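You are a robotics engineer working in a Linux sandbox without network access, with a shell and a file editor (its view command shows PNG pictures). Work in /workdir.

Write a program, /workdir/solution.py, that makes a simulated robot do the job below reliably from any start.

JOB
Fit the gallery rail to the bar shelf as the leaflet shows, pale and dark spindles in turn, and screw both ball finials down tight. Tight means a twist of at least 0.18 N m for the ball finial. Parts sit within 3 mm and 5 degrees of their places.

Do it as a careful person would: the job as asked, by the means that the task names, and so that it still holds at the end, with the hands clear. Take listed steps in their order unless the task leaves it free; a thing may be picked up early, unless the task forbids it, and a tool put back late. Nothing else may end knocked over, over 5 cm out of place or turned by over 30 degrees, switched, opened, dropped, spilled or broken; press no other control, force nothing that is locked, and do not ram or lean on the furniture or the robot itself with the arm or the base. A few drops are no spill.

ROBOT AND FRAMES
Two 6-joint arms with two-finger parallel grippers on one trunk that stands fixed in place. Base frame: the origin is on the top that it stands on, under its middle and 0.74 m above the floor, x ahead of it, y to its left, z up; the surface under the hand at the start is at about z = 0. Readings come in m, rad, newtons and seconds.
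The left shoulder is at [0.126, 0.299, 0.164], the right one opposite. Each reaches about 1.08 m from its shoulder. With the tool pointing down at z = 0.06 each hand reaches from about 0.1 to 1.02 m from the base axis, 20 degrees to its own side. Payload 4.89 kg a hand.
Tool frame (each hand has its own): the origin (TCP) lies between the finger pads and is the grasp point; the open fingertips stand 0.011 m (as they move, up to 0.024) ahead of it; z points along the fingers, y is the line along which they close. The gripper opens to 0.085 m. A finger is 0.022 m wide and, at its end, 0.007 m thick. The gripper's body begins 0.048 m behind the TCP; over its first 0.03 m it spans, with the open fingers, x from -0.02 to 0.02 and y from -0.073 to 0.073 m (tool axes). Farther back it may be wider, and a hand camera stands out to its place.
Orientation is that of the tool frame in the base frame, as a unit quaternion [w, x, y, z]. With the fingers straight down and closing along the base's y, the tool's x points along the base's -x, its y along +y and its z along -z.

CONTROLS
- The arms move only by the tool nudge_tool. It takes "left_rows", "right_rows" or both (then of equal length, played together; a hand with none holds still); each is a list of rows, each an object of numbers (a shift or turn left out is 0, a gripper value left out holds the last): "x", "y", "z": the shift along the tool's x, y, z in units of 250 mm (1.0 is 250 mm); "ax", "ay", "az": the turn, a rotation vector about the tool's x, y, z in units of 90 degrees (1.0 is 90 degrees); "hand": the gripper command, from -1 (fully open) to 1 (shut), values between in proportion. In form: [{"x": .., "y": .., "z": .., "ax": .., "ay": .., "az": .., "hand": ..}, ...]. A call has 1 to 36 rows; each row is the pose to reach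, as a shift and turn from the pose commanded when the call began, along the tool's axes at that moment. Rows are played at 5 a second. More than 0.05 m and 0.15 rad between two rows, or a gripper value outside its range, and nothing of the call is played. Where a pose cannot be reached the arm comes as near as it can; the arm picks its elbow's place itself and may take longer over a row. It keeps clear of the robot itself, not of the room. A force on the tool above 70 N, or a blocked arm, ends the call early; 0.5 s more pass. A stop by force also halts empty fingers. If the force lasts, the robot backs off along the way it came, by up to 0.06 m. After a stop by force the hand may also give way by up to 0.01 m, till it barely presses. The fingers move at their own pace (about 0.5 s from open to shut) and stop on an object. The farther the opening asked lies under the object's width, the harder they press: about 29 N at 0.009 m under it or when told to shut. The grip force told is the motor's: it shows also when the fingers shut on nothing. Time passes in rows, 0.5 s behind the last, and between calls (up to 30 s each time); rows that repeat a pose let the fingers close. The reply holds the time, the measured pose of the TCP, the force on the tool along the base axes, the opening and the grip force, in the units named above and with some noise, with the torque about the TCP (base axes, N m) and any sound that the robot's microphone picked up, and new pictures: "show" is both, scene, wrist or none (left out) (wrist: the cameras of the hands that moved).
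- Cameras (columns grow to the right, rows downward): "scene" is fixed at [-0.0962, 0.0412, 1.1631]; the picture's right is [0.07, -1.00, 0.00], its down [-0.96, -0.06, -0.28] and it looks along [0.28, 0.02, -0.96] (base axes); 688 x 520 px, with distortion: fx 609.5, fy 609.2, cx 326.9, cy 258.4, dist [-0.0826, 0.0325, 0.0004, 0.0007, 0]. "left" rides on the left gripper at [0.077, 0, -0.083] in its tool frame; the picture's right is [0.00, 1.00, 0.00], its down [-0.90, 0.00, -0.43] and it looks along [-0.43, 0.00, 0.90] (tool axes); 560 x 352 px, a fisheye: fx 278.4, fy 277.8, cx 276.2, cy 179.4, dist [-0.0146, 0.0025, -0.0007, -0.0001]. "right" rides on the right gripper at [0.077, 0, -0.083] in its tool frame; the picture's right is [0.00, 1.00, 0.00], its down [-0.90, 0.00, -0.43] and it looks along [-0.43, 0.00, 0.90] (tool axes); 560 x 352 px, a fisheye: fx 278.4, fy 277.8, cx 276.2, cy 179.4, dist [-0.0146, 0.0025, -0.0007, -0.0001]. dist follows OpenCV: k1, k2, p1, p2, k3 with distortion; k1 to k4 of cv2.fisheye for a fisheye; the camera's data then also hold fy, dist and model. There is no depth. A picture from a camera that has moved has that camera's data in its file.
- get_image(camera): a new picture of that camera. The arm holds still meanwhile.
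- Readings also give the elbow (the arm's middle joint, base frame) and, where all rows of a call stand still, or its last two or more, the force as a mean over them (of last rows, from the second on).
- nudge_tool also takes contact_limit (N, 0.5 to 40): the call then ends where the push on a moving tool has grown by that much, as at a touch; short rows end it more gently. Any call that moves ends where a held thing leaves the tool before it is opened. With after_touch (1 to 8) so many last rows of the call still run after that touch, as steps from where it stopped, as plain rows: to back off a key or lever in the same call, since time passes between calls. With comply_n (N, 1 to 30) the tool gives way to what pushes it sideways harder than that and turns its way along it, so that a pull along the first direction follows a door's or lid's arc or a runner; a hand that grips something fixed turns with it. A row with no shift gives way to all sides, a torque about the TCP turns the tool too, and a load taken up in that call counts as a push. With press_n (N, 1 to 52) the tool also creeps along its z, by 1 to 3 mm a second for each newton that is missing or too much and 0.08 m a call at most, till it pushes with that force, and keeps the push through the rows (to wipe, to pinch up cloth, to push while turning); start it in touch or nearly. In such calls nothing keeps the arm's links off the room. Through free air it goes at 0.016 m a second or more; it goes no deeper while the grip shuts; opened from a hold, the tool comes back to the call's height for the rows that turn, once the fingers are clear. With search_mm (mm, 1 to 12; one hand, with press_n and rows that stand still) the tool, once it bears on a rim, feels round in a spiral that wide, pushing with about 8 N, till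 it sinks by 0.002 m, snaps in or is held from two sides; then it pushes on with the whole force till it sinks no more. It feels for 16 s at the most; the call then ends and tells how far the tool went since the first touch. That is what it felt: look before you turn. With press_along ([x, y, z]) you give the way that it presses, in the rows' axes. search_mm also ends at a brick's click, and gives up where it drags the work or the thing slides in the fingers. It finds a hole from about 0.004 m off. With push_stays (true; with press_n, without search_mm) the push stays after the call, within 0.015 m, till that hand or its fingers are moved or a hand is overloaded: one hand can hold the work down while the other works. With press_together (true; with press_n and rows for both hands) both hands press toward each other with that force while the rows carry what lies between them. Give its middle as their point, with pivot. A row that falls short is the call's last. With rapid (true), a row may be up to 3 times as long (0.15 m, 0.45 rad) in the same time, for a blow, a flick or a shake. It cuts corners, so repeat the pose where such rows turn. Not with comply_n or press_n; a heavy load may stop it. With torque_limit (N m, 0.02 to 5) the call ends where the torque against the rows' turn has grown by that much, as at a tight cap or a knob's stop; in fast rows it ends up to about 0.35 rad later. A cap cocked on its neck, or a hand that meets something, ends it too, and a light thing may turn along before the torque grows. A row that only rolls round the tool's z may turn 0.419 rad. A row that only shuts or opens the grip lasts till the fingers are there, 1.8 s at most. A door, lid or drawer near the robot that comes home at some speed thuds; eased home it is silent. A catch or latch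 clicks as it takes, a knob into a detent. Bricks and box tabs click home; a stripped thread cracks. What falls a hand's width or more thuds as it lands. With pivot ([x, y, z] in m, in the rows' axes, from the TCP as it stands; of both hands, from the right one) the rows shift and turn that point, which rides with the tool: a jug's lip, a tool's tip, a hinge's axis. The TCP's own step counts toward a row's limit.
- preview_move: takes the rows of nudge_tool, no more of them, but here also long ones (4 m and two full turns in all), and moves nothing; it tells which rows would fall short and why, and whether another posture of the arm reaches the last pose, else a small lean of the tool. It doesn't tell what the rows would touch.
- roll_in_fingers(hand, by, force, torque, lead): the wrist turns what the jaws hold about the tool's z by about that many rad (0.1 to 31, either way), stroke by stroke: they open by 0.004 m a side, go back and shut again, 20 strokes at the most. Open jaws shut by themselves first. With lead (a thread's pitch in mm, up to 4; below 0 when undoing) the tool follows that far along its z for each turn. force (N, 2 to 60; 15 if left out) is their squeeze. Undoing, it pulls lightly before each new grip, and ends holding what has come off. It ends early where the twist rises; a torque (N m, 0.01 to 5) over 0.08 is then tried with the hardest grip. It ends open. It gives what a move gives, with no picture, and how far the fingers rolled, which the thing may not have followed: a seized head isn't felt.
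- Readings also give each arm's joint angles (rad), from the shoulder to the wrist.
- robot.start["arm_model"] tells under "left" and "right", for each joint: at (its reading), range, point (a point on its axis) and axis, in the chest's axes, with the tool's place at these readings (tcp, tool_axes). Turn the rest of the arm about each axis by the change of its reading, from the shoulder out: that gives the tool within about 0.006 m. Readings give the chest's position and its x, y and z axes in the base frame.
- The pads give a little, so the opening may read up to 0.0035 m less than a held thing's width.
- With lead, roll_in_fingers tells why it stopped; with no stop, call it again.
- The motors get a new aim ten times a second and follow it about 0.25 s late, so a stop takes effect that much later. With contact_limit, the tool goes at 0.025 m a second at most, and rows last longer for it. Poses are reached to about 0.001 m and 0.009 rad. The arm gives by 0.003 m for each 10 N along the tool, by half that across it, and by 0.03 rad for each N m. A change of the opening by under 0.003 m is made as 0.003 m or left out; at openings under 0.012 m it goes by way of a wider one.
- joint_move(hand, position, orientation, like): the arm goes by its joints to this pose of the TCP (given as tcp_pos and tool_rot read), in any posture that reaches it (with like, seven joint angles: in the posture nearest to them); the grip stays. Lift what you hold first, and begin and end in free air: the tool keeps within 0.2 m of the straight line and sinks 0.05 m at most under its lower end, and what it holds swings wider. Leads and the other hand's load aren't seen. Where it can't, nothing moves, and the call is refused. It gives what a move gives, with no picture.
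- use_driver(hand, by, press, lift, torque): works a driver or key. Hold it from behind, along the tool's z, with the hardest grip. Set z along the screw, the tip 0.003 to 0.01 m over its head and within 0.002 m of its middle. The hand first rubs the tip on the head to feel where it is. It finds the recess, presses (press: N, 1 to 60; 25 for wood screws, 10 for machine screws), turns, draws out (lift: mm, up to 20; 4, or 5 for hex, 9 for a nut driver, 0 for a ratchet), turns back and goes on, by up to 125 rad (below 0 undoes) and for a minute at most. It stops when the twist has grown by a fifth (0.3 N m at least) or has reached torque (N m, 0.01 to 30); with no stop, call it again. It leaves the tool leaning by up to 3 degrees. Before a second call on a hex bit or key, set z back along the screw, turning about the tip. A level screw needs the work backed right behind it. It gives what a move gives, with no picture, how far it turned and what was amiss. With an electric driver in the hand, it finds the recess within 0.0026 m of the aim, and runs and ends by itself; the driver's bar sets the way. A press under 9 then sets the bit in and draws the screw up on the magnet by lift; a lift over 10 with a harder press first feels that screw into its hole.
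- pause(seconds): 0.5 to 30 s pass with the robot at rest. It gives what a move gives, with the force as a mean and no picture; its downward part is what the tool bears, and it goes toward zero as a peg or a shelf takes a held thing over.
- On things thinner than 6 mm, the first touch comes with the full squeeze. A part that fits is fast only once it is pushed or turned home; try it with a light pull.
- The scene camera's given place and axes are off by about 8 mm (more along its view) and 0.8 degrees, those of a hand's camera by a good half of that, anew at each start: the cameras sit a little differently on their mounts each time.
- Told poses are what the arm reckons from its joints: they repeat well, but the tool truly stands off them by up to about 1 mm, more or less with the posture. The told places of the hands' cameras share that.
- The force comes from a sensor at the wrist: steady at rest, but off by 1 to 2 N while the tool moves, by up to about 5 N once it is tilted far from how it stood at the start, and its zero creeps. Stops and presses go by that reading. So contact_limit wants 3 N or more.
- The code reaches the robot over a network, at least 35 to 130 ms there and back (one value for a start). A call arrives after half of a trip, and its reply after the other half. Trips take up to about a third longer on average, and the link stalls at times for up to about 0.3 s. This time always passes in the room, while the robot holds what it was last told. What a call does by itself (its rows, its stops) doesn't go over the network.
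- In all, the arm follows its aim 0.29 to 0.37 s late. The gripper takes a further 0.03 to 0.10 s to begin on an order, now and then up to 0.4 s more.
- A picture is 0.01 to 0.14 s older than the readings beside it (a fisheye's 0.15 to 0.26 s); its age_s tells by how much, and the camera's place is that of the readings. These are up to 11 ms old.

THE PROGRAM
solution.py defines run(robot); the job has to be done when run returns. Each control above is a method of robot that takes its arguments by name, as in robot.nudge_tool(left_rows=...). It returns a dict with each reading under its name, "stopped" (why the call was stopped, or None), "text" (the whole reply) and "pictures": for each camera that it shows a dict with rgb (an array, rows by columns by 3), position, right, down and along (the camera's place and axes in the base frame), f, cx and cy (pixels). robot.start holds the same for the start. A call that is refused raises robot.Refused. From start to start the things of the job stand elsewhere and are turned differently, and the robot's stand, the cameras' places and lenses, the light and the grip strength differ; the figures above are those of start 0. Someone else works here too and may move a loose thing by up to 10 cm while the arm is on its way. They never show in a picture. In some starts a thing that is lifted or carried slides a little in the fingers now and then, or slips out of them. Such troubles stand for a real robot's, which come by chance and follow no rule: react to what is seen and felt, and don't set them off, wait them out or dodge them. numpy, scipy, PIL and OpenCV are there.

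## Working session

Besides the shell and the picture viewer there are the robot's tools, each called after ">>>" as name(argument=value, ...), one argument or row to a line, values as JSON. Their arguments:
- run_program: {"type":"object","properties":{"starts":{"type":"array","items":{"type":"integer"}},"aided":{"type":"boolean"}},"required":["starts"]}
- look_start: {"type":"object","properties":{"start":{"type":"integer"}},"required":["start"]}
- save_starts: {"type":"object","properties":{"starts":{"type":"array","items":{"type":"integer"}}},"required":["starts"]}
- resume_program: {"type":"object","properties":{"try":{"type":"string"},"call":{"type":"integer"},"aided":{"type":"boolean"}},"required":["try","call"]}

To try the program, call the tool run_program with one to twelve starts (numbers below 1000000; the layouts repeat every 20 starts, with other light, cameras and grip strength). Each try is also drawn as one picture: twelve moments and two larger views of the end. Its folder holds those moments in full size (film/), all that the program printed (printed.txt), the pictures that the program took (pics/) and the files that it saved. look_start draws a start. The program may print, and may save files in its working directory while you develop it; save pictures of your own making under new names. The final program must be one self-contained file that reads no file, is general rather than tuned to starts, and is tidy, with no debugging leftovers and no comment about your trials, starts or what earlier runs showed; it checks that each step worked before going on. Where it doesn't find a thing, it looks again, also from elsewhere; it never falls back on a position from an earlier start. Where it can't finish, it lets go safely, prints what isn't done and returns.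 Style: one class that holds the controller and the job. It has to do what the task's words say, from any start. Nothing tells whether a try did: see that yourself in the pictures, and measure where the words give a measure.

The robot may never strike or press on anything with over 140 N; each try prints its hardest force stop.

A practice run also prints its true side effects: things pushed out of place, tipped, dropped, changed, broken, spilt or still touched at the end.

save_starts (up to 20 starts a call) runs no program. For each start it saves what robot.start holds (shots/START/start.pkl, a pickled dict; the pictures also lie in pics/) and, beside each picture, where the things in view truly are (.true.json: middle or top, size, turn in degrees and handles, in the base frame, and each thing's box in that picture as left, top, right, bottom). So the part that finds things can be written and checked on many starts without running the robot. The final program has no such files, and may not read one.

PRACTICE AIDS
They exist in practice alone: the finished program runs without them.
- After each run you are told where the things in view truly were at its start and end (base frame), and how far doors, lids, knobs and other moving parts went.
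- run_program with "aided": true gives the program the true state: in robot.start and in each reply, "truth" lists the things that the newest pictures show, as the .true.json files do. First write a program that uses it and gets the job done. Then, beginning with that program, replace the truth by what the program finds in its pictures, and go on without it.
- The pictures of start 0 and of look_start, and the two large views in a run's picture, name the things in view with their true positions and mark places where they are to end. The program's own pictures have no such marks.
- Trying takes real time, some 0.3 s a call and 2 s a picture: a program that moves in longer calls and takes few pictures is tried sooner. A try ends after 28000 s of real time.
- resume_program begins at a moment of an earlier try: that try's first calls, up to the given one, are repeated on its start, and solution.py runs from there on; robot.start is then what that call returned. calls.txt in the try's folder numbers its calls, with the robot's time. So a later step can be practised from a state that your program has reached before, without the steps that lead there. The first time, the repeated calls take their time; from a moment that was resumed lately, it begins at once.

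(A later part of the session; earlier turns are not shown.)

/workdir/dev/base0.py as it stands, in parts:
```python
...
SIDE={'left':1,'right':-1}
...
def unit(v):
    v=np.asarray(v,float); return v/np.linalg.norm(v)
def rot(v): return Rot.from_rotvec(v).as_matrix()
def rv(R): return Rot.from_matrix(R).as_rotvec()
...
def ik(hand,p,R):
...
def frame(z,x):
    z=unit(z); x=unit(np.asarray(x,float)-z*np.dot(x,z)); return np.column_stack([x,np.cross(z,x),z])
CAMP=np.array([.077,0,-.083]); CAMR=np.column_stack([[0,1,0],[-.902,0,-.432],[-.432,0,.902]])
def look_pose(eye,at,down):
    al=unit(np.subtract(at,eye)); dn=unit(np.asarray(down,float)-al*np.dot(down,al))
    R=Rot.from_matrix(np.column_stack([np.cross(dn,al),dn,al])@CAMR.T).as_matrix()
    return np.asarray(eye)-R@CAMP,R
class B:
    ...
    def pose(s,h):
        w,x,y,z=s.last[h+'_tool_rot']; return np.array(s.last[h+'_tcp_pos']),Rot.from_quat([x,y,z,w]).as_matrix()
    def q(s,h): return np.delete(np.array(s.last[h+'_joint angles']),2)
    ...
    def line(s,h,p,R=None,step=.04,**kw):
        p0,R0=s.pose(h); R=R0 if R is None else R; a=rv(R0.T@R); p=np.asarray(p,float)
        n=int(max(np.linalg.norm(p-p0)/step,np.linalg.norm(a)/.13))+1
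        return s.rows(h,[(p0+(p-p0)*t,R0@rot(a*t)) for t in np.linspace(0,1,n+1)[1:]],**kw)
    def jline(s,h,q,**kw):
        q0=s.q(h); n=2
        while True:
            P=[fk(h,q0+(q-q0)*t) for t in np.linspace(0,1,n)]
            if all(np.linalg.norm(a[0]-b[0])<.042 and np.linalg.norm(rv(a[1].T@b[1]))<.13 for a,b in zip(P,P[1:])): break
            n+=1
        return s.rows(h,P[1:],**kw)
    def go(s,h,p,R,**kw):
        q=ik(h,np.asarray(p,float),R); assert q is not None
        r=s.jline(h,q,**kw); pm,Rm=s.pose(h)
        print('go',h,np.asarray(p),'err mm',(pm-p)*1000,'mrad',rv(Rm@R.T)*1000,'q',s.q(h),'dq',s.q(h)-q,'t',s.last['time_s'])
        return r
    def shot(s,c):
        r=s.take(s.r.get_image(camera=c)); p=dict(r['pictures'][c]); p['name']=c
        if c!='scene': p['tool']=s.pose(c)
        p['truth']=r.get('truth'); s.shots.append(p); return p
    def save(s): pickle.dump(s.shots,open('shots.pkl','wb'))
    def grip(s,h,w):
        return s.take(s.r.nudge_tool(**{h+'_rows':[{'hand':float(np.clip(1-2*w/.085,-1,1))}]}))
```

```bash
cd /workdir; ls -R runs/003_start13 | head -50; head -c 2500 runs/003_start13/printed.txt; cat runs/003_start13/calls.txt | head -5
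cat > dev/sheet.py <<'E'
import sys,pickle,cv2,numpy as np
S=pickle.load(open(sys.argv[1]+'/shots.pkl','rb')); idx=[int(i) for i in sys.argv[2].split(',')]; cols=int(sys.argv[3]); z=float(sys.argv[4]) if len(sys.argv)>4 else 1
ims=[]
for i in idx:
    im=S[i]['rgb'][:,:,::-1].copy(); im=cv2.resize(im,(int(560*z),int(352*z)),interpolation=cv2.INTER_CUBIC); cv2.putText(im,str(i),(5,20),0,.7,(0,255,255),2); ims.append(im)
while len(ims)%cols: ims.append(ims[0]*0)
cv2.imwrite('/workdir/v/a.png',np.vstack([np.hstack(ims[i:i+cols]) for i in range(0,len(ims),cols)]))
E
python3 dev/sheet.py runs/003_start13 0,1,2,3,4,5,6,7 2 1.4
```

```text
runs/003_start13:
calls.txt
film
film.png
pics
printed.txt
shots.pkl
solution.py

runs/003_start13/film:
00_0s.png
01_0s.png
02_6s.png
03_6s.png
04_12s.png
05_12s.png
06_18s.png
07_18s.png
08_20s.png
09_20s.png
10_20s.png
11_20s.png

runs/003_start13/pics:
000_left.json
000_left.png
000_right.json
000_right.png
000_scene.json
000_scene.png
003_right.json
003_right.png
005_right.json
005_right.png
008_right.json
008_right.png
010_right.json
010_right.png
012_right.json
012_right.png
016_left.json
016_left.png
018_left.json
018_left.png
022_left.json
022_left.png
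023_scene.json
023_scene.png
/workdir/runs/003_start13 True 3.13.15 (main, Aug  5 2026, 12:25:43) [GCC 15.3.0]
<class 'list'> ['stopped', 'text', 'time_s', 'left_tcp_pos', 'left_tool_rot', 'left_contact_force', 'left_moment', 'left_gripper_width', 'left_gripper_force', 'left_joint angles', 'left_elbow', 'right_tcp_pos', 'right_tool_rot', 'right_contact_force', 'right_moment', 'right_gripper_width', 'right_gripper_force', 'right_joint angles', 'right_elbow', 'chest position', 'chest axes', 'truth', 'pictures', 'arm_model']
(array([0.632, 0.406, 0.288]), array([[-1.    ,  0.    , -0.0024],
       [ 0.    ,  1.    ,  0.0017],
       [ 0.0024,  0.0017, -1.    ]])) (array([0.6321, 0.4056, 0.2879]), array([[-1.   ,  0.   , -0.002],
       [-0.   ,  1.   ,  0.002],
       [ 0.002,  0.002, -1.   ]])) [ 0.0009 -0.      0.0004  0.0009  0.0002  0.0009]
(array([ 0.5705, -0.191 ,  0.2918]), array([[-1.    ,  0.    ,  0.    ],
       [-0.    ,  1.    , -0.0002],
       [-0.    , -0.0002, -1.    ]])) (array([ 0.5702, -0.1909,  0.2918]), array([[-1.,  0.,  0.],
       [ 0.,  1.,  0.],
       [ 0.,  0., -1.]])) [ 0.0001 -0.0006  0.0007  0.0001 -0.0002  0.0001]
time_s: 1.6
left_tcp_pos: [0.6321, 0.4055, 0.2878]
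left_tool_rot: [-0.001, 0.0, 1.0, 0.001]
left_contact_force: [0.0, 0.1, -0.2]
left_moment: [0.0, -0.01, -0.01]
left_gripper_width: 0.0851
left_gripper_force: 0.0
left_joint angles: [-0.211, 0.162, 0.0, 1.545, 1.705, 1.573, -0.211]
left_elbow: [0.128, 0.4271, 0.5828]
right_tcp_pos: [0.4497, -0.1904, 0.3301]
right_tool_rot: [0.001, 0.0, 1.0, 0.0]
right_contact_force: [-0.9, -0.1, 0.2]
right_moment: [0.02, -0.1, 0.01]
right_gripper_width: 0.0851
right_gripper_force: 0.0
right_joint angles: [0.232, -0.141, 0.0, 1.745, 1.606, 1.571, 0.232]
right_elbow: [-0.0002, -0.4269, 0.585]
right joints allow a turn about the tool's z of: [2.793, -3.142]
chest position: [-0.0, -0.0, 0.1641]
chest axes: [[1.0, -0.0001, 0.0], [0.0001, 1.0, 0.0], [0.0, 0.0, 1.0]]
{'stopped': None, 'time_s': 1.6, 'left_tcp_pos': [0.6321, 0.4055, 0.2878], 'left_tool_rot': [-0.001, 0.0, 1.0, 0.001], 'left_contact_force': [0.0, 0.1, -0.2], 'left_moment': [0.0, -0.01, -0.01], 'left_gripper_width': 0.0851, 'left_gripper_force': 0.0, 'left_joint angles': [-0.211, 0.162, 0.0, 1.545, 1.705, 1.573, -0.211], 'left_elbow': [0.128, 0.4271, 0.5828], 'right_tcp_pos': [0.4497, -0.1904, 0.3301], 'right_tool_rot': [0.001, 0.0, 1.0, 0.0], 'right_contact_force': [-0.9, -0.1, 0.2], 'right_moment': [0.02, -0.1, 0.01], 'right_gripper_width': 0.0851, 'righ1 1.6 s nudge_tool
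2 3.1 s nudge_tool
3 3.1 s get_image
4 4.5 s nudge_tool
5 4.6 s get_image
```

View /workdir/v/a.png

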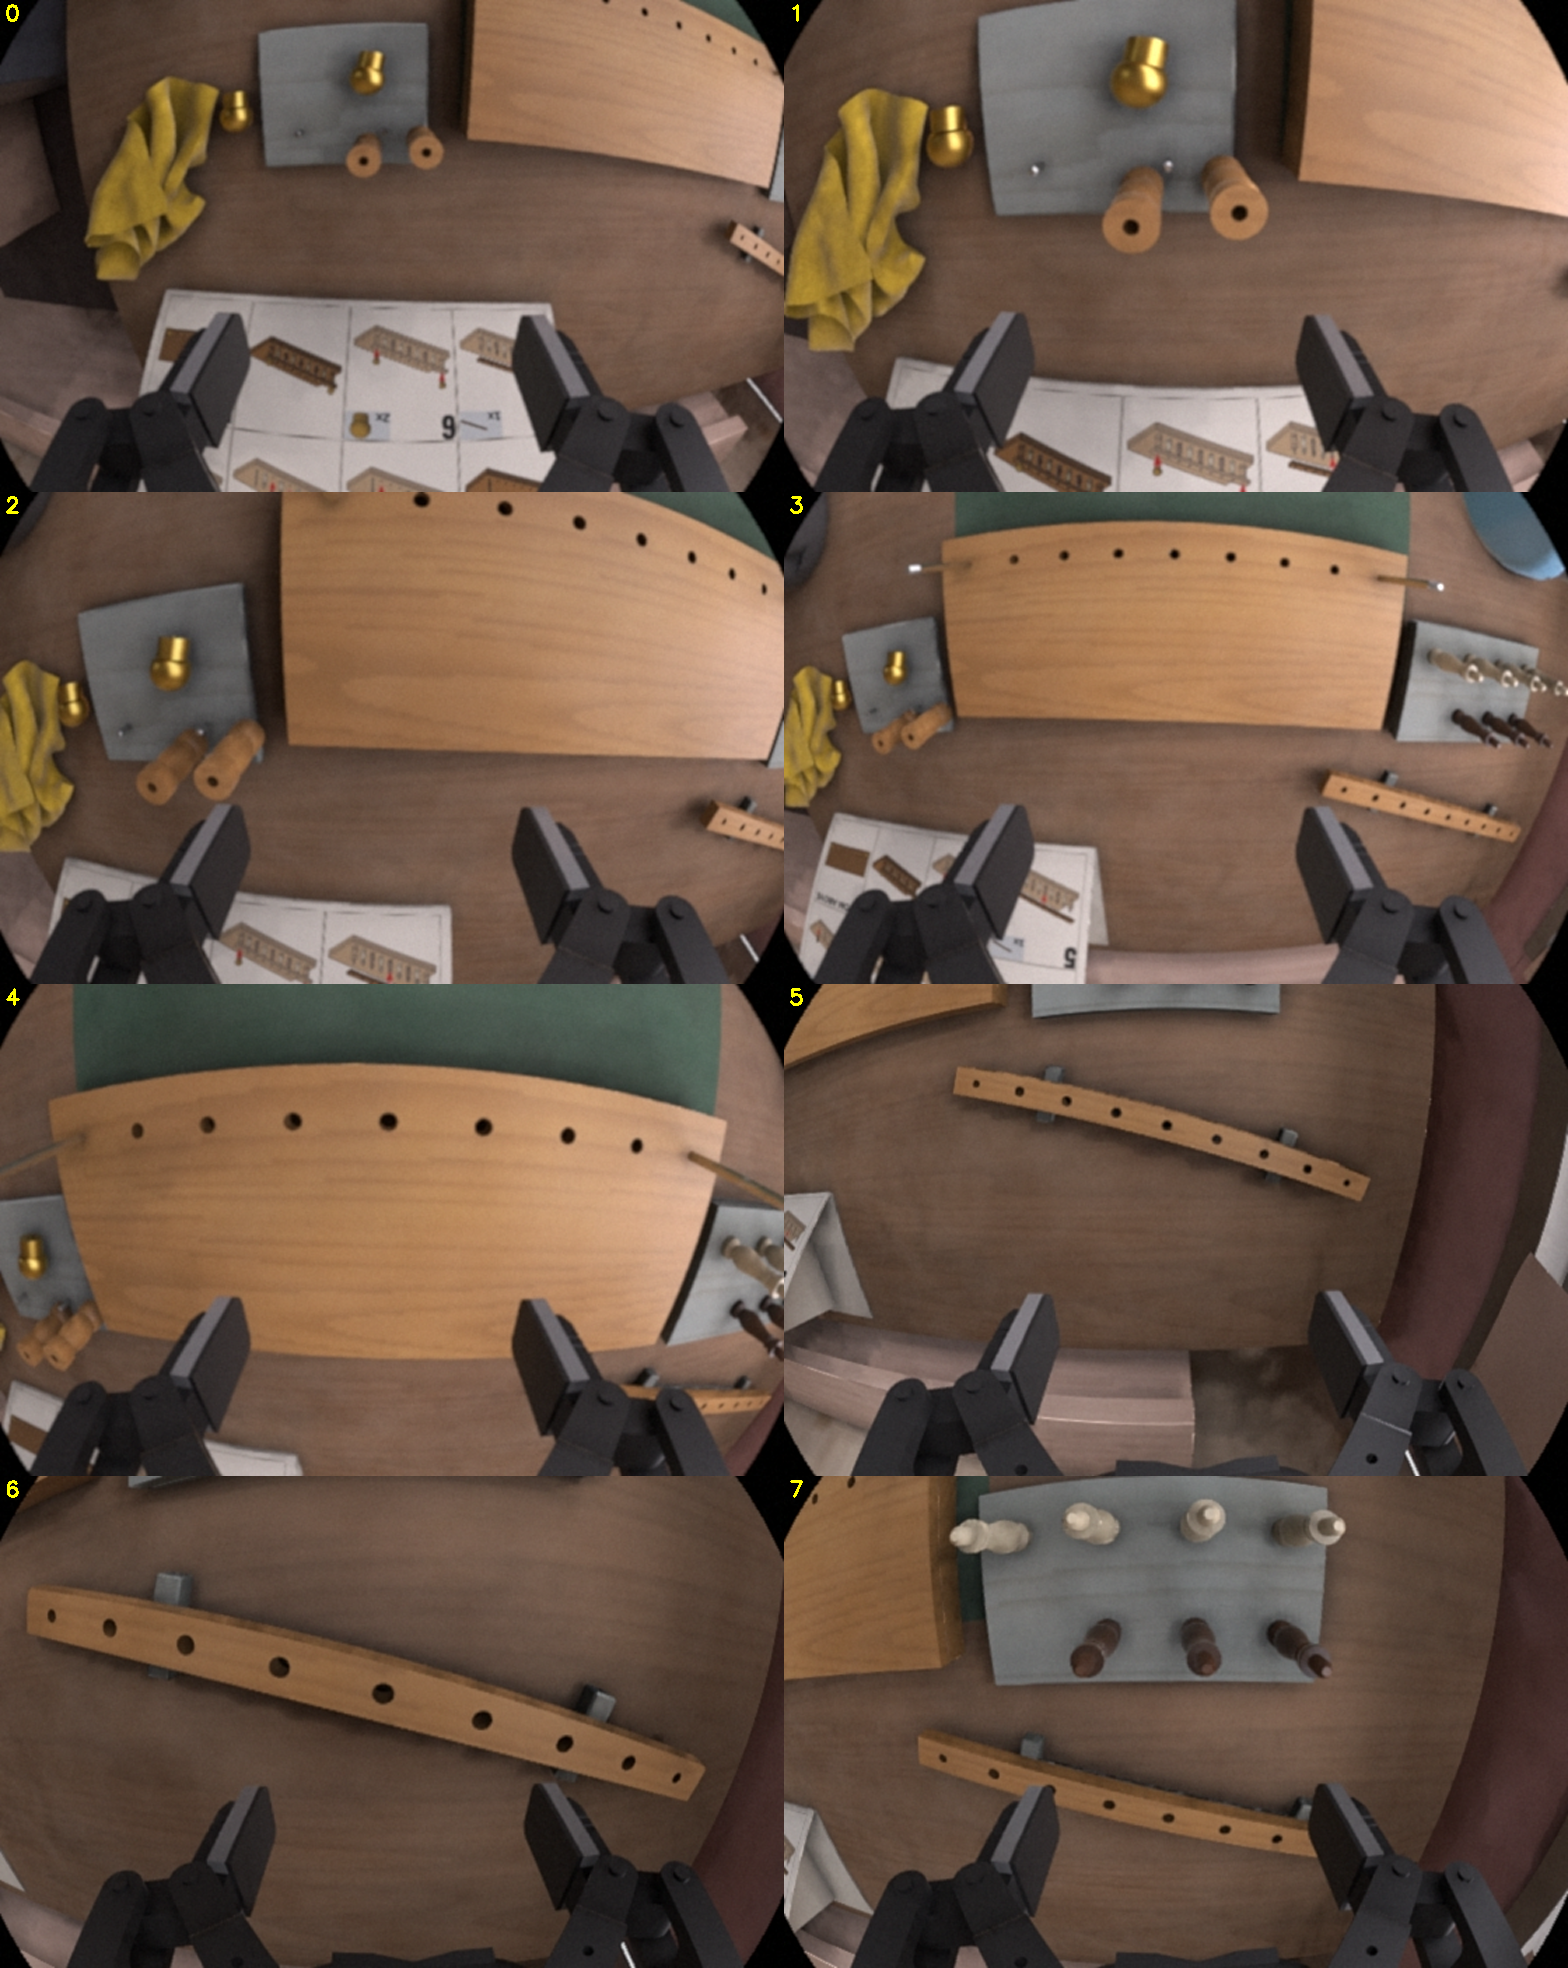

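```bash
cd /workdir; cat > dev/e2.py <<'E'
def run(robot):
    b=B(robot); t0=time.time()
    D=frame(-Z,[-1,0,0])
    b.line('right',[.5,-.19,.4]); b.line('left',[.55,.38,.35])
    def show(h,v,ahead,flip=False):
        s=SIDE[h]; z=unit([.7,-.7*s,0]); P=np.array([.42,.05*s,.36])
        b.go(h,[.35,.25*s,.36],D)
        b.go(h,P,frame(z,-Z))
        c=P+z*ahead
        Rv=frame(-Z,-z)
        b.go(v,c+Z*.12-Rv@CAMP+Z*.08,Rv)
        b.go(v,c+Z*.10-Rv@CAMP-z*.0,Rv); b.shot(v)
        b.go(v,c+Z*.075-Rv@CAMP-z*.0,Rv); b.shot(v)
        b.shot(h)
        b.go(v,c+Z*.12-Rv@CAMP+Z*.08,Rv)
        # look at the end
        R2=frame(unit(z+Z*.8),-Z)
        b.go(v,[.5,-.25*s,.42],D)
        b.go(h,[.35,.25*s,.36],D)
    b.go('left',[.24,.29,.16],D); b.grip('left',.035); b.shot('left')
    b.line('left',[.24,.29,.085]); b.shot('left'); r=b.grip('left',0); print('w',r['left_gripper_width'],r['left_gripper_force'],r['left_contact_force'])
    b.shot('left')
    for z in (.087,.09,.095,.1): r=b.line('left',[.24,.29,z]); print(r['left_tcp_pos'],r['left_contact_force'],r['left_moment'])
    b.line('left',[.24,.29,.25]); b.shot('left')
    show('left','right',.02)
    b.go('right',[.307,-.191,.16],D); b.grip('right',.04); b.shot('right')
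    b.line('right',[.307,-.191,.078]); r=b.grip('right',0); print('w',r['right_gripper_width'],r['right_gripper_force'],r['right_contact_force'])
    b.line('right',[.307,-.191,.2]); b.shot('right')
    b.go('left',[.5,.25,.42],D)
    show('right','left',.03)
    print(time.time()-t0)
    b.save()
E
cat dev/base0.py dev/e2.py > solution.py
```

```text
(no output)
```

>>> run_program(
  starts=[13],
)

```text
start 13: the program ran to its end; ended at 61 s after 45 calls; force stops 0; side effects: gr spindle6 is still touched; gr post0 is still touched; picture: runs/004_start13/film.png
truly, at the start (base frame, m): bar shelf middle [0.227, 0.041, 0.06], turned -92.0 degrees; pale spindle middle [0.24, 0.44, 0.053], turned -90.0 degrees; dark spindle middle [0.3, 0.44, 0.053], turned -90.0 degrees; pale spindle middle [0.24, 0.39, 0.053], turned -90.0 degrees; dark spindle middle [0.3, 0.39, 0.053], turned -90.0 degrees; pale spindle middle [0.24, 0.34, 0.053], turned -90.0 degrees; dark spindle middle [0.3, 0.34, 0.053], turned -90.0 degrees; pale spindle middle [0.24, 0.29, 0.053], turned -90.0 degrees; end post middle [0.307, -0.191, 0.039], turned 45.0 degrees; end post middle [0.313, -0.234, 0.039], turned 96.0 degrees; hand rail middle [0.427, 0.374, 0.021], turned -106.0 degrees; ball finial middle [0.253, -0.233, 0.022], turned 104.0 degrees; ball finial middle [0.279, -0.346, 0.013], turned -100.0 degrees; gallery rail leaflet middle [0.564, -0.256, 0.133], turned -92.0 degrees; rail rest middle [0.427, 0.374, 0.007], turned -106.0 degrees; peg board middle [0.269, -0.255, 0.012], turned -90.0 degrees
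truly, at the end (base frame, m): bar shelf middle [0.227, 0.041, 0.06], turned -92.0 degrees; pale spindle middle [0.24, 0.44, 0.053], turned -90.0 degrees; dark spindle middle [0.3, 0.44, 0.053], turned -90.0 degrees; pale spindle middle [0.24, 0.39, 0.053], turned -90.0 degrees; dark spindle middle [0.3, 0.39, 0.053], turned -90.0 degrees; pale spindle middle [0.24, 0.34, 0.053], turned -90.0 degrees; dark spindle middle [0.3, 0.34, 0.053], turned -90.0 degrees; pale spindle middle [0.5, 0.25, 0.382], turned -105.0 degrees; end post middle [0.35, -0.25, 0.321], turned 44.0 degrees; end post middle [0.313, -0.234, 0.039], turned 96.0 degrees; hand rail middle [0.427, 0.374, 0.021], turned -106.0 degrees; ball finial middle [0.253, -0.233, 0.022], turned 104.0 degrees; ball finial middle [0.279, -0.346, 0.013], turned -100.0 degrees; gallery rail leaflet middle [0.564, -0.256, 0.133], turned -92.0 degrees; peg board middle [0.269, -0.255, 0.012], turned -90.0 degrees; yellow duster middle [0.356, -0.46, 0.023], its own corners [[0.349, -0.522, 0.001], [0.44, -0.537, 0.001], [0.356, -0.411, 0.044], [0.266, -0.391, 0.001]], 22% lying open
.0024 -0.0012 -0.0005 -0.0007 -0.0018 -0.0018] t 25.2
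go right [ 0.4886 -0.0186  0.477 ] err mm [-1.1894  0.7894  0.1   ] mrad [-0.4482 -6.3072 -0.4926] q [0.527 0.25  0.949 1.206 1.574 1.312] dq [ 0.0046 -0.0045  0.008   0.0105  0.0032  0.0042] t 26.9
go right [ 0.5  -0.25  0.42] err mm [0.2 0.  0.6] mrad [-2.  2.  2.] q [ 0.082 -0.075  1.454  1.377  1.573  0.08 ] dq [ 0.0014  0.0019 -0.0031 -0.0032  0.0022 -0.0006] t 29.1
go left [0.35 0.25 0.36] err mm [-0.6 -0.3 -0.3] mrad [-4.  2.  6.] q [ 0.119 -0.44   1.874  1.435  1.567  0.124] dq [-0.0012 -0.0024  0.0013 -0.0001 -0.0038  0.0038] t 33.0
go right [ 0.307 -0.191  0.16 ] err mm [ 1.   0.4 -0.1] mrad [2. 0. 0.] q [ 0.337 -0.354  2.347  1.993  1.569  0.337] dq [-0.0014  0.0037 -0.0022  0.0015 -0.0018 -0.0014] t 35.6
w 0.0224 23.7 [0.1, 0.0, 2.0]
go left [0.5  0.25 0.42] err mm [-0.5  0.5  0.1] mrad [ 6.  0. -4.] q [ 0.082 -0.077  1.456  1.379  1.576  0.079] dq [ 0.0014 -0.0001 -0.0011 -0.0012  0.0052 -0.0016] t 42.7
go right [ 0.35 -0.25  0.36] err mm [-0.5 -0.4 -0.1] mrad [ 4. -2.  0.] q [ 0.117 -0.442  1.874  1.436  1.567  0.117] dq [-0.0032 -0.0044  0.0013  0.0009 -0.0038 -0.0032] t 44.4
go right [ 0.42 -0.05  0.36] err mm [-0.2  0.4 -0.7] mrad [-3.1544  0.2242 -1.7994] q [ 0.304  0.058  2.505  4.129  1.091 -0.003] dq [ 0.0032 -0.001   0.0007 -0.0051  0.0049 -0.003 ] t 48.5
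go left [0.4957 0.0257 0.477 ] err mm [ 0.4396 -0.4604  1.    ] mrad [-0.7649  1.8466  2.3391] q [0.506 0.258 0.932 1.19  1.569 1.293] dq [ 0.0004  0.0023 -0.0075 -0.0052 -0.0018  0.002 ] t 50.6
go left [0.4957 0.0257 0.377 ] err mm [ 0.6396  0.3396 -0.2   ] mrad [-4.4581  0.3168  2.3391] q [0.503 0.194 1.279 1.475 1.567 1.29 ] dq [-0.0026 -0.0001 -0.0006  0.0013 -0.0038 -0.001 ] t 52.0
go left [0.4957 0.0257 0.352 ] err mm [-0.2604 -0.1604 -0.3   ] mrad [-4.4581  0.3168  2.3391] q [0.504 0.188 1.349 1.539 1.567 1.292] dq [-0.0016 -0.0022  0.0007  0.0005 -0.0038  0.001 ] t 53.0
go left [0.4957 0.0257 0.477 ] err mm [-0.1604 -0.9604  0.3   ] mrad [ 4.4625 -0.3171 -7.6665] q [0.51  0.26  0.934 1.19  1.576 1.288] dq [ 0.0044  0.0043 -0.0055 -0.0052  0.0052 -0.003 ] t 54.7
go left [0.5  0.25 0.42] err mm [-0.9  0.   0.2] mrad [-2.  2.  4.] q [ 0.08  -0.079  1.457  1.379  1.569  0.084] dq [-0.0006 -0.0021 -0.0001 -0.0012 -0.0018  0.0034] t 56.7
go right [ 0.35 -0.25  0.36] err mm [ 0.1 -0.1  0.6] mrad [0. 2. 4.] q [ 0.12  -0.436  1.869  1.431  1.571  0.117] dq [-0.0002  0.0016 -0.0037 -0.0041  0.0002 -0.0032] t 60.6
101.24743008613586
```

```bash
cd /workdir; grep -v '^go' runs/004_start13/printed.txt; python3 dev/sheet.py runs/004_start13 0,1,2,3,4,5,7,8,9,10 2 1.3
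```

```text
w 0.0148 24.0 [-0.4, 0.5, 0.9]
[0.2394, 0.2894, 0.0917] [-0.4, 0.5, 0.9] [-0.07, -0.07, -0.01]
[0.2394, 0.2894, 0.0917] [-0.2, 0.6, 0.8] [-0.06, -0.02, -0.01]
[0.2408, 0.2901, 0.0946] [-0.1, 0.1, -0.3] [-0.05, 0.02, -0.01]
[0.2398, 0.2905, 0.0997] [0.1, 0.1, -0.6] [-0.09, -0.02, 0.0]
w 0.0224 23.7 [0.1, 0.0, 2.0]
101.24743008613586
```

View /workdir/v/a.png

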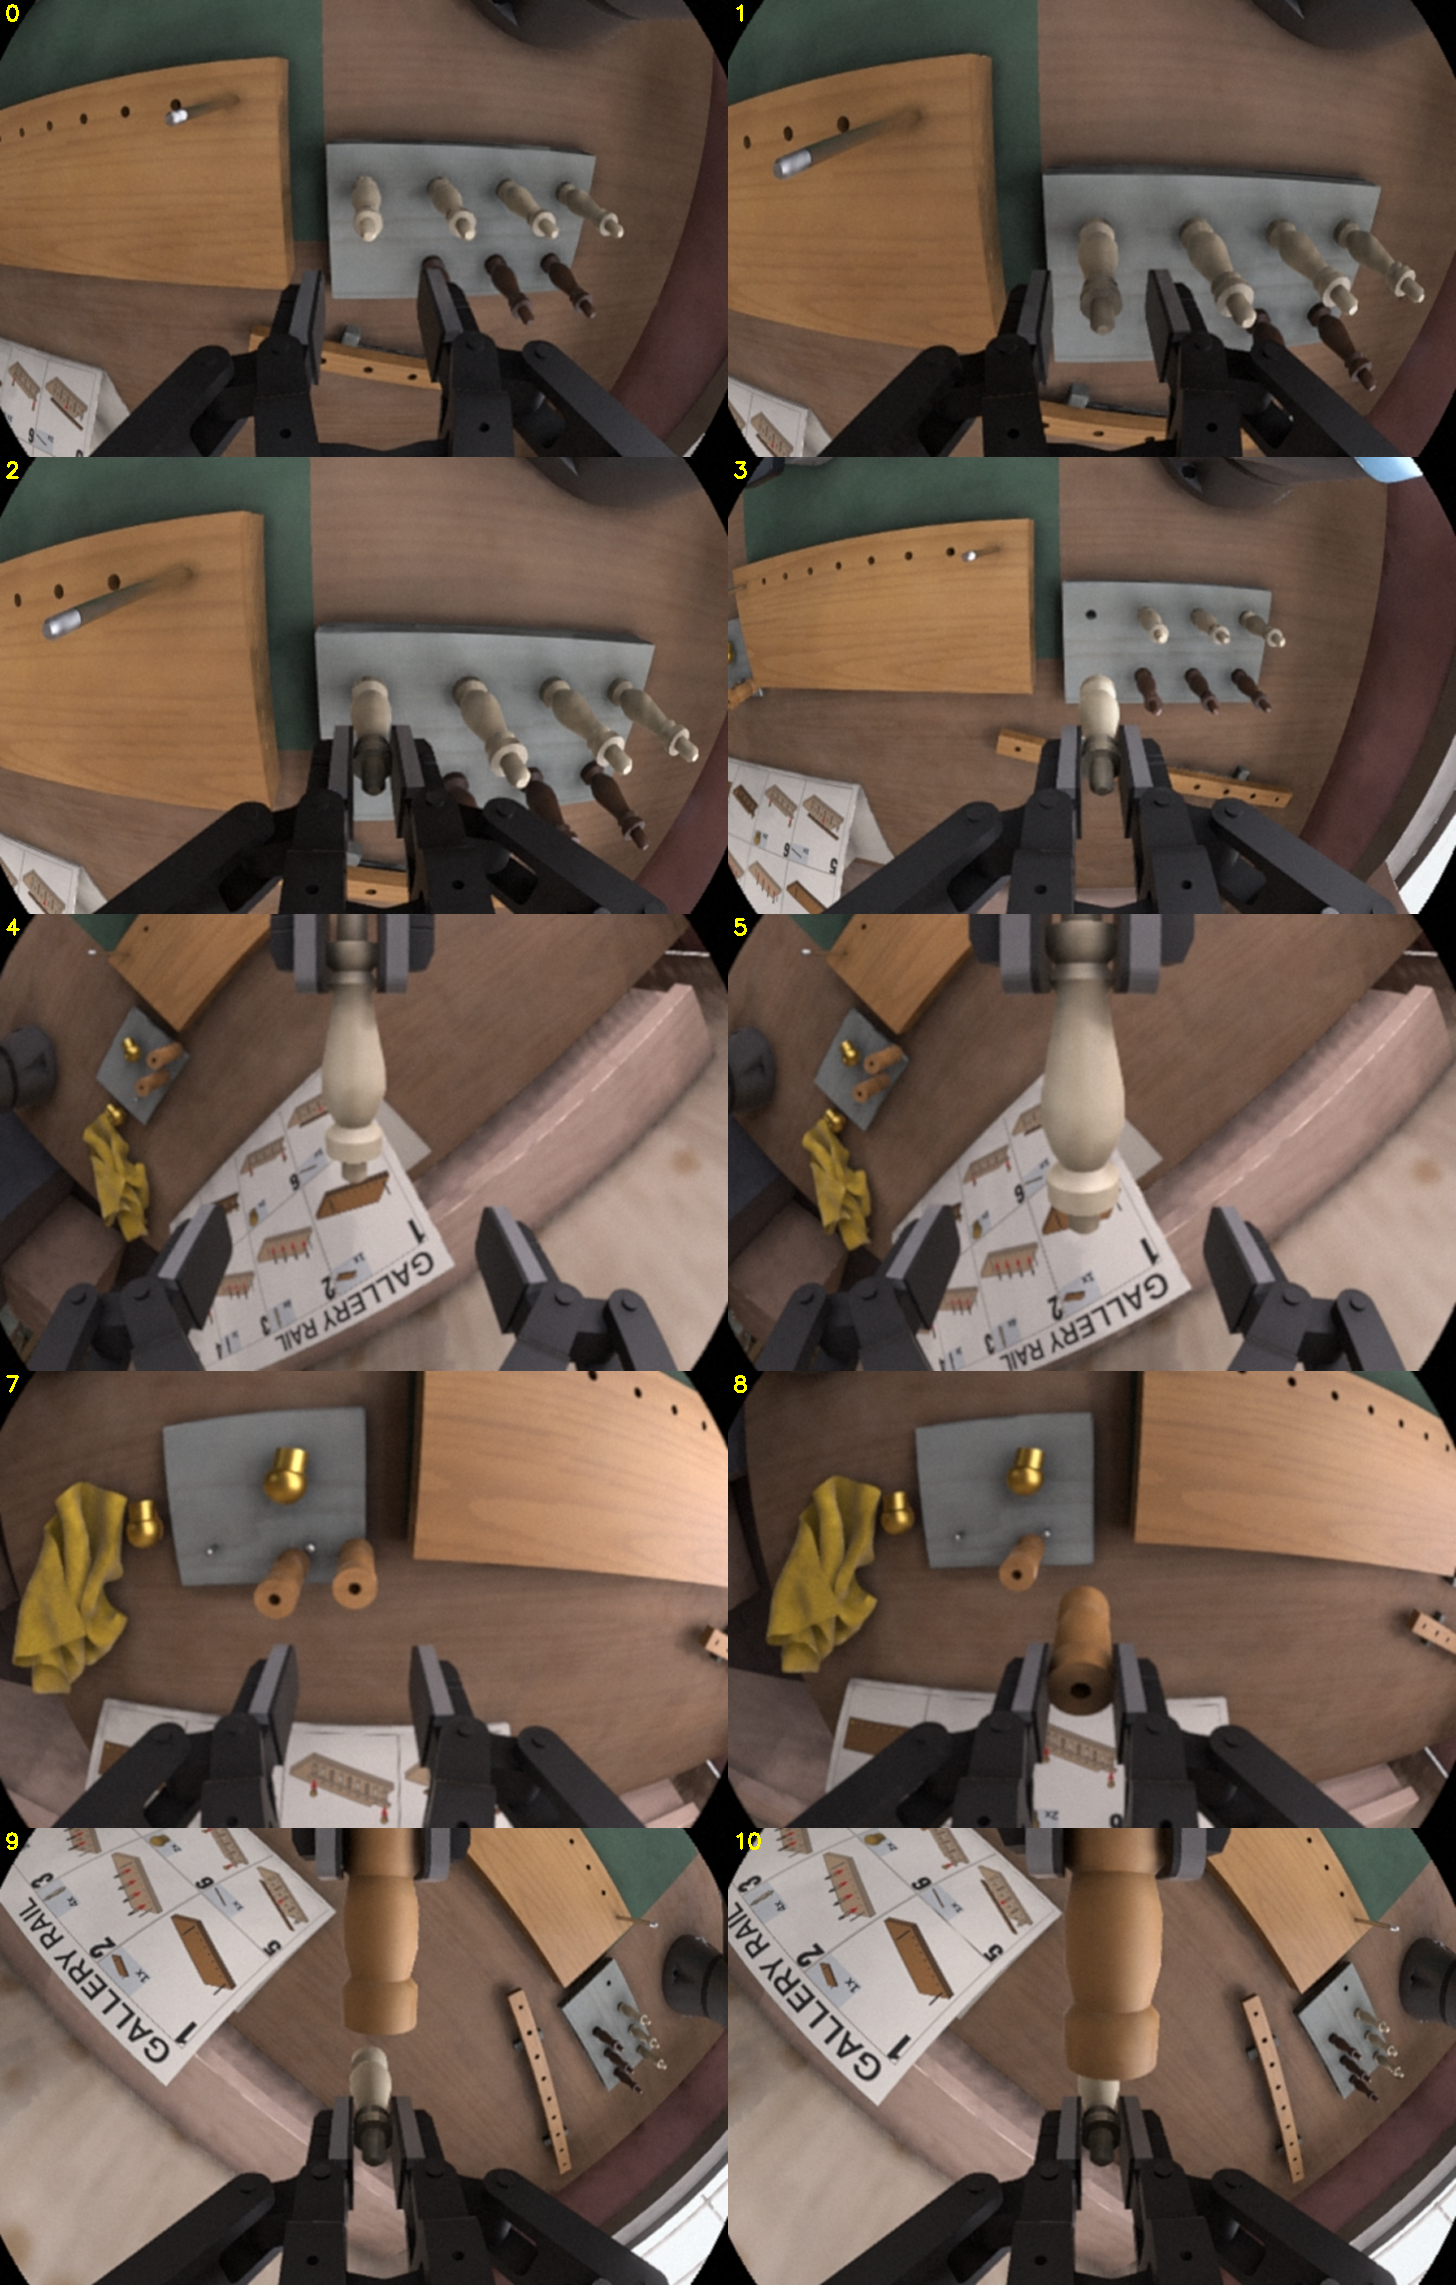

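```bash
cd /workdir; cat > dev/cam0.py <<'E'
import sys; sys.path.insert(0,'/workdir/dev')
from base0 import *
def camR(p): return Rot.from_matrix(np.column_stack([p['right'],p['down'],p['along']])).as_matrix()
def proj(p,X,pos=None,R=None):
    R=camR(p) if R is None else R; pos=p['position'] if pos is None else pos
    c=(np.asarray(X,float)-pos)@R; r=np.hypot(c[...,0],c[...,1])+1e-12; t=np.arctan2(r,c[...,2]); k=p['dist']
    td=t*(1+k[0]*t**2+k[1]*t**4+k[2]*t**6+k[3]*t**8)
    return np.stack([p['f']*td*c[...,0]/r+p['cx'],p['fy']*td*c[...,1]/r+p['cy']],-1)
def plane(p,O,U,V,nu,nv,res,**k):
    u,v=np.meshgrid((np.arange(nu)-nu/2)*res,(np.arange(nv)-nv/2)*res)
    m=proj(p,O+u[...,None]*np.asarray(U)+v[...,None]*np.asarray(V),**k).astype(np.float32)
    return cv2.remap(p['rgb'],m[...,0],m[...,1],cv2.INTER_CUBIC)
E
cat > dev/t.py <<'E'
from cam0 import *
S=pickle.load(open('/workdir/runs/004_start13/shots.pkl','rb'))
out=[]
for i,j,L in((4,6,.035),(5,6,.035),(9,11,.04),(10,11,.04)):
    P,R=S[j]['tool']; z=R[:,2]
    im=plane(S[i],P+z*L,z,np.cross(Z,z),1000,340,.0001)[:,:,::-1].copy()
    for k in range(0,1000,50):
        cv2.line(im,(k,0),(k,15 if k%100 else 30),(0,255,0),1)
        if k%100==0: cv2.putText(im,str(round((k-500)*.1+L*1000)),(k+2,45),0,.5,(0,255,0),1)
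    for k in range(20,340,50): cv2.line(im,(0,k),(20,k),(0,255,0),1)
    out.append(im)
cv2.imwrite('/workdir/v/a.png',np.vstack(out))
E
cd dev; python3 t.py
```

```text
(no output)
```

View /workdir/v/a.png

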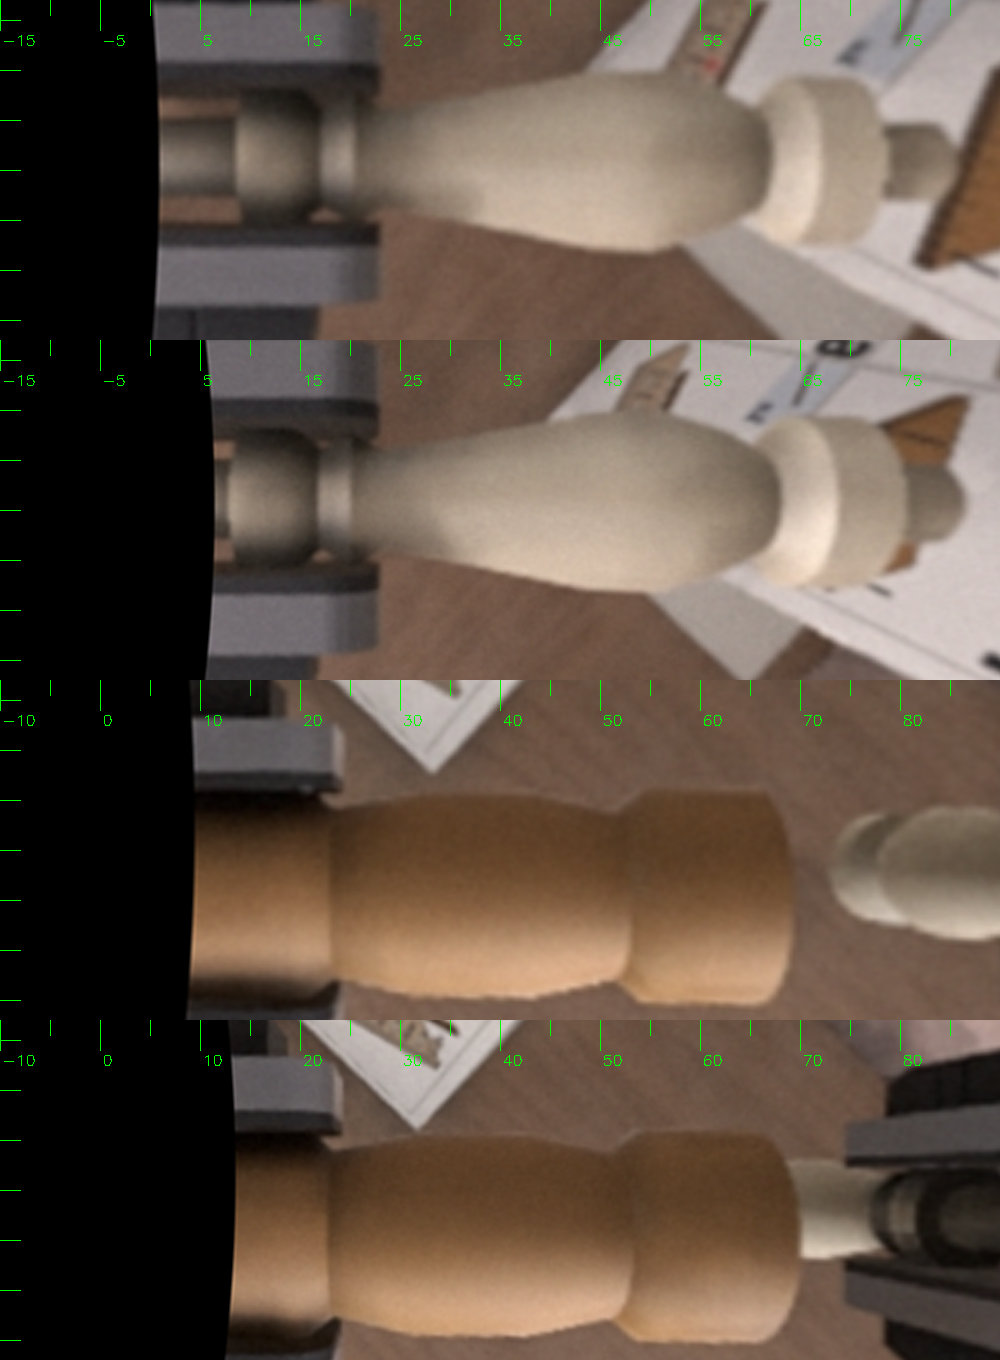

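```bash
cd /workdir; cat > dev/e3.py <<'E'
def run(robot):
    b=B(robot); t0=time.time()
    D=frame(-Z,[-1,0,0])
    def prev(h,p,R):
        p0,R0=b.pose(h); d=R0.T@(np.array(p)-p0)/.25; a=rv(R0.T@R)/(np.pi/2)
        r=robot.preview_move(**{h+'_rows':[dict(zip(('x','y','z','ax','ay','az'),map(float,(*d,*a))))]})
        print('PREV',h,p,R[:,0],R[:,2],ik(h,np.array(p),R),{k:v for k,v in r.items()})
    b.line('right',[.45,-.19,.4]); b.line('left',[.5,.38,.35])
    b.go('left',[.24,.29,.16],D)
    prev('left',[.24,.29,.05],D)
    prev('left',[.24,.29,.05],frame(-Z,[1,0,0.01]))
    b.go('left',[.45,.38,.3],D)
    b.jline('left',np.array([1.2,-.15,.75,1.2,1.57,0.]))
    print(b.q('left'),b.pose('left'))
    b.shot('scene')
    # calibration views
    for a,z,t in((0,.22,0),(0,.14,0),(90,.12,0),(170,.14,0),(60,.14,25),(-60,.14,25),(-90,.12,0)):
        R=rot(Z*np.radians(a))@D
        R=R@rot([0,np.radians(t),0])
        b.go('right',[.2,.04,z],R); b.shot('right')
    b.go('right',[.25,.04,.25],D)
    for y,t in((.3,0),(.4,0),(.45,0),(.5,0),(.5,20)):
        prev('right',[.24,y,.085],frame([0,np.sin(np.radians(t)),-np.cos(np.radians(t))],[0,-1,0]))
    # finial
    b.go('right',[.259,-.234,.12],frame(-Z,[-1,0,0])); b.shot('right')
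    b.go('right',[.26,-.233,.2],D)
    b.go('right',*look_pose([.19,-.15,.10],[.253,-.233,.022],-Z)) if 0 else None
    for p in([.15,-.3,.03],[.2,-.3,.03],[.25,-.3,.03],[.3,-.3,.03]): prev('right',p,D)
    print(time.time()-t0)
    b.save()
E
cat dev/base0.py dev/e3.py > solution.py
```

```text
(no output)
```

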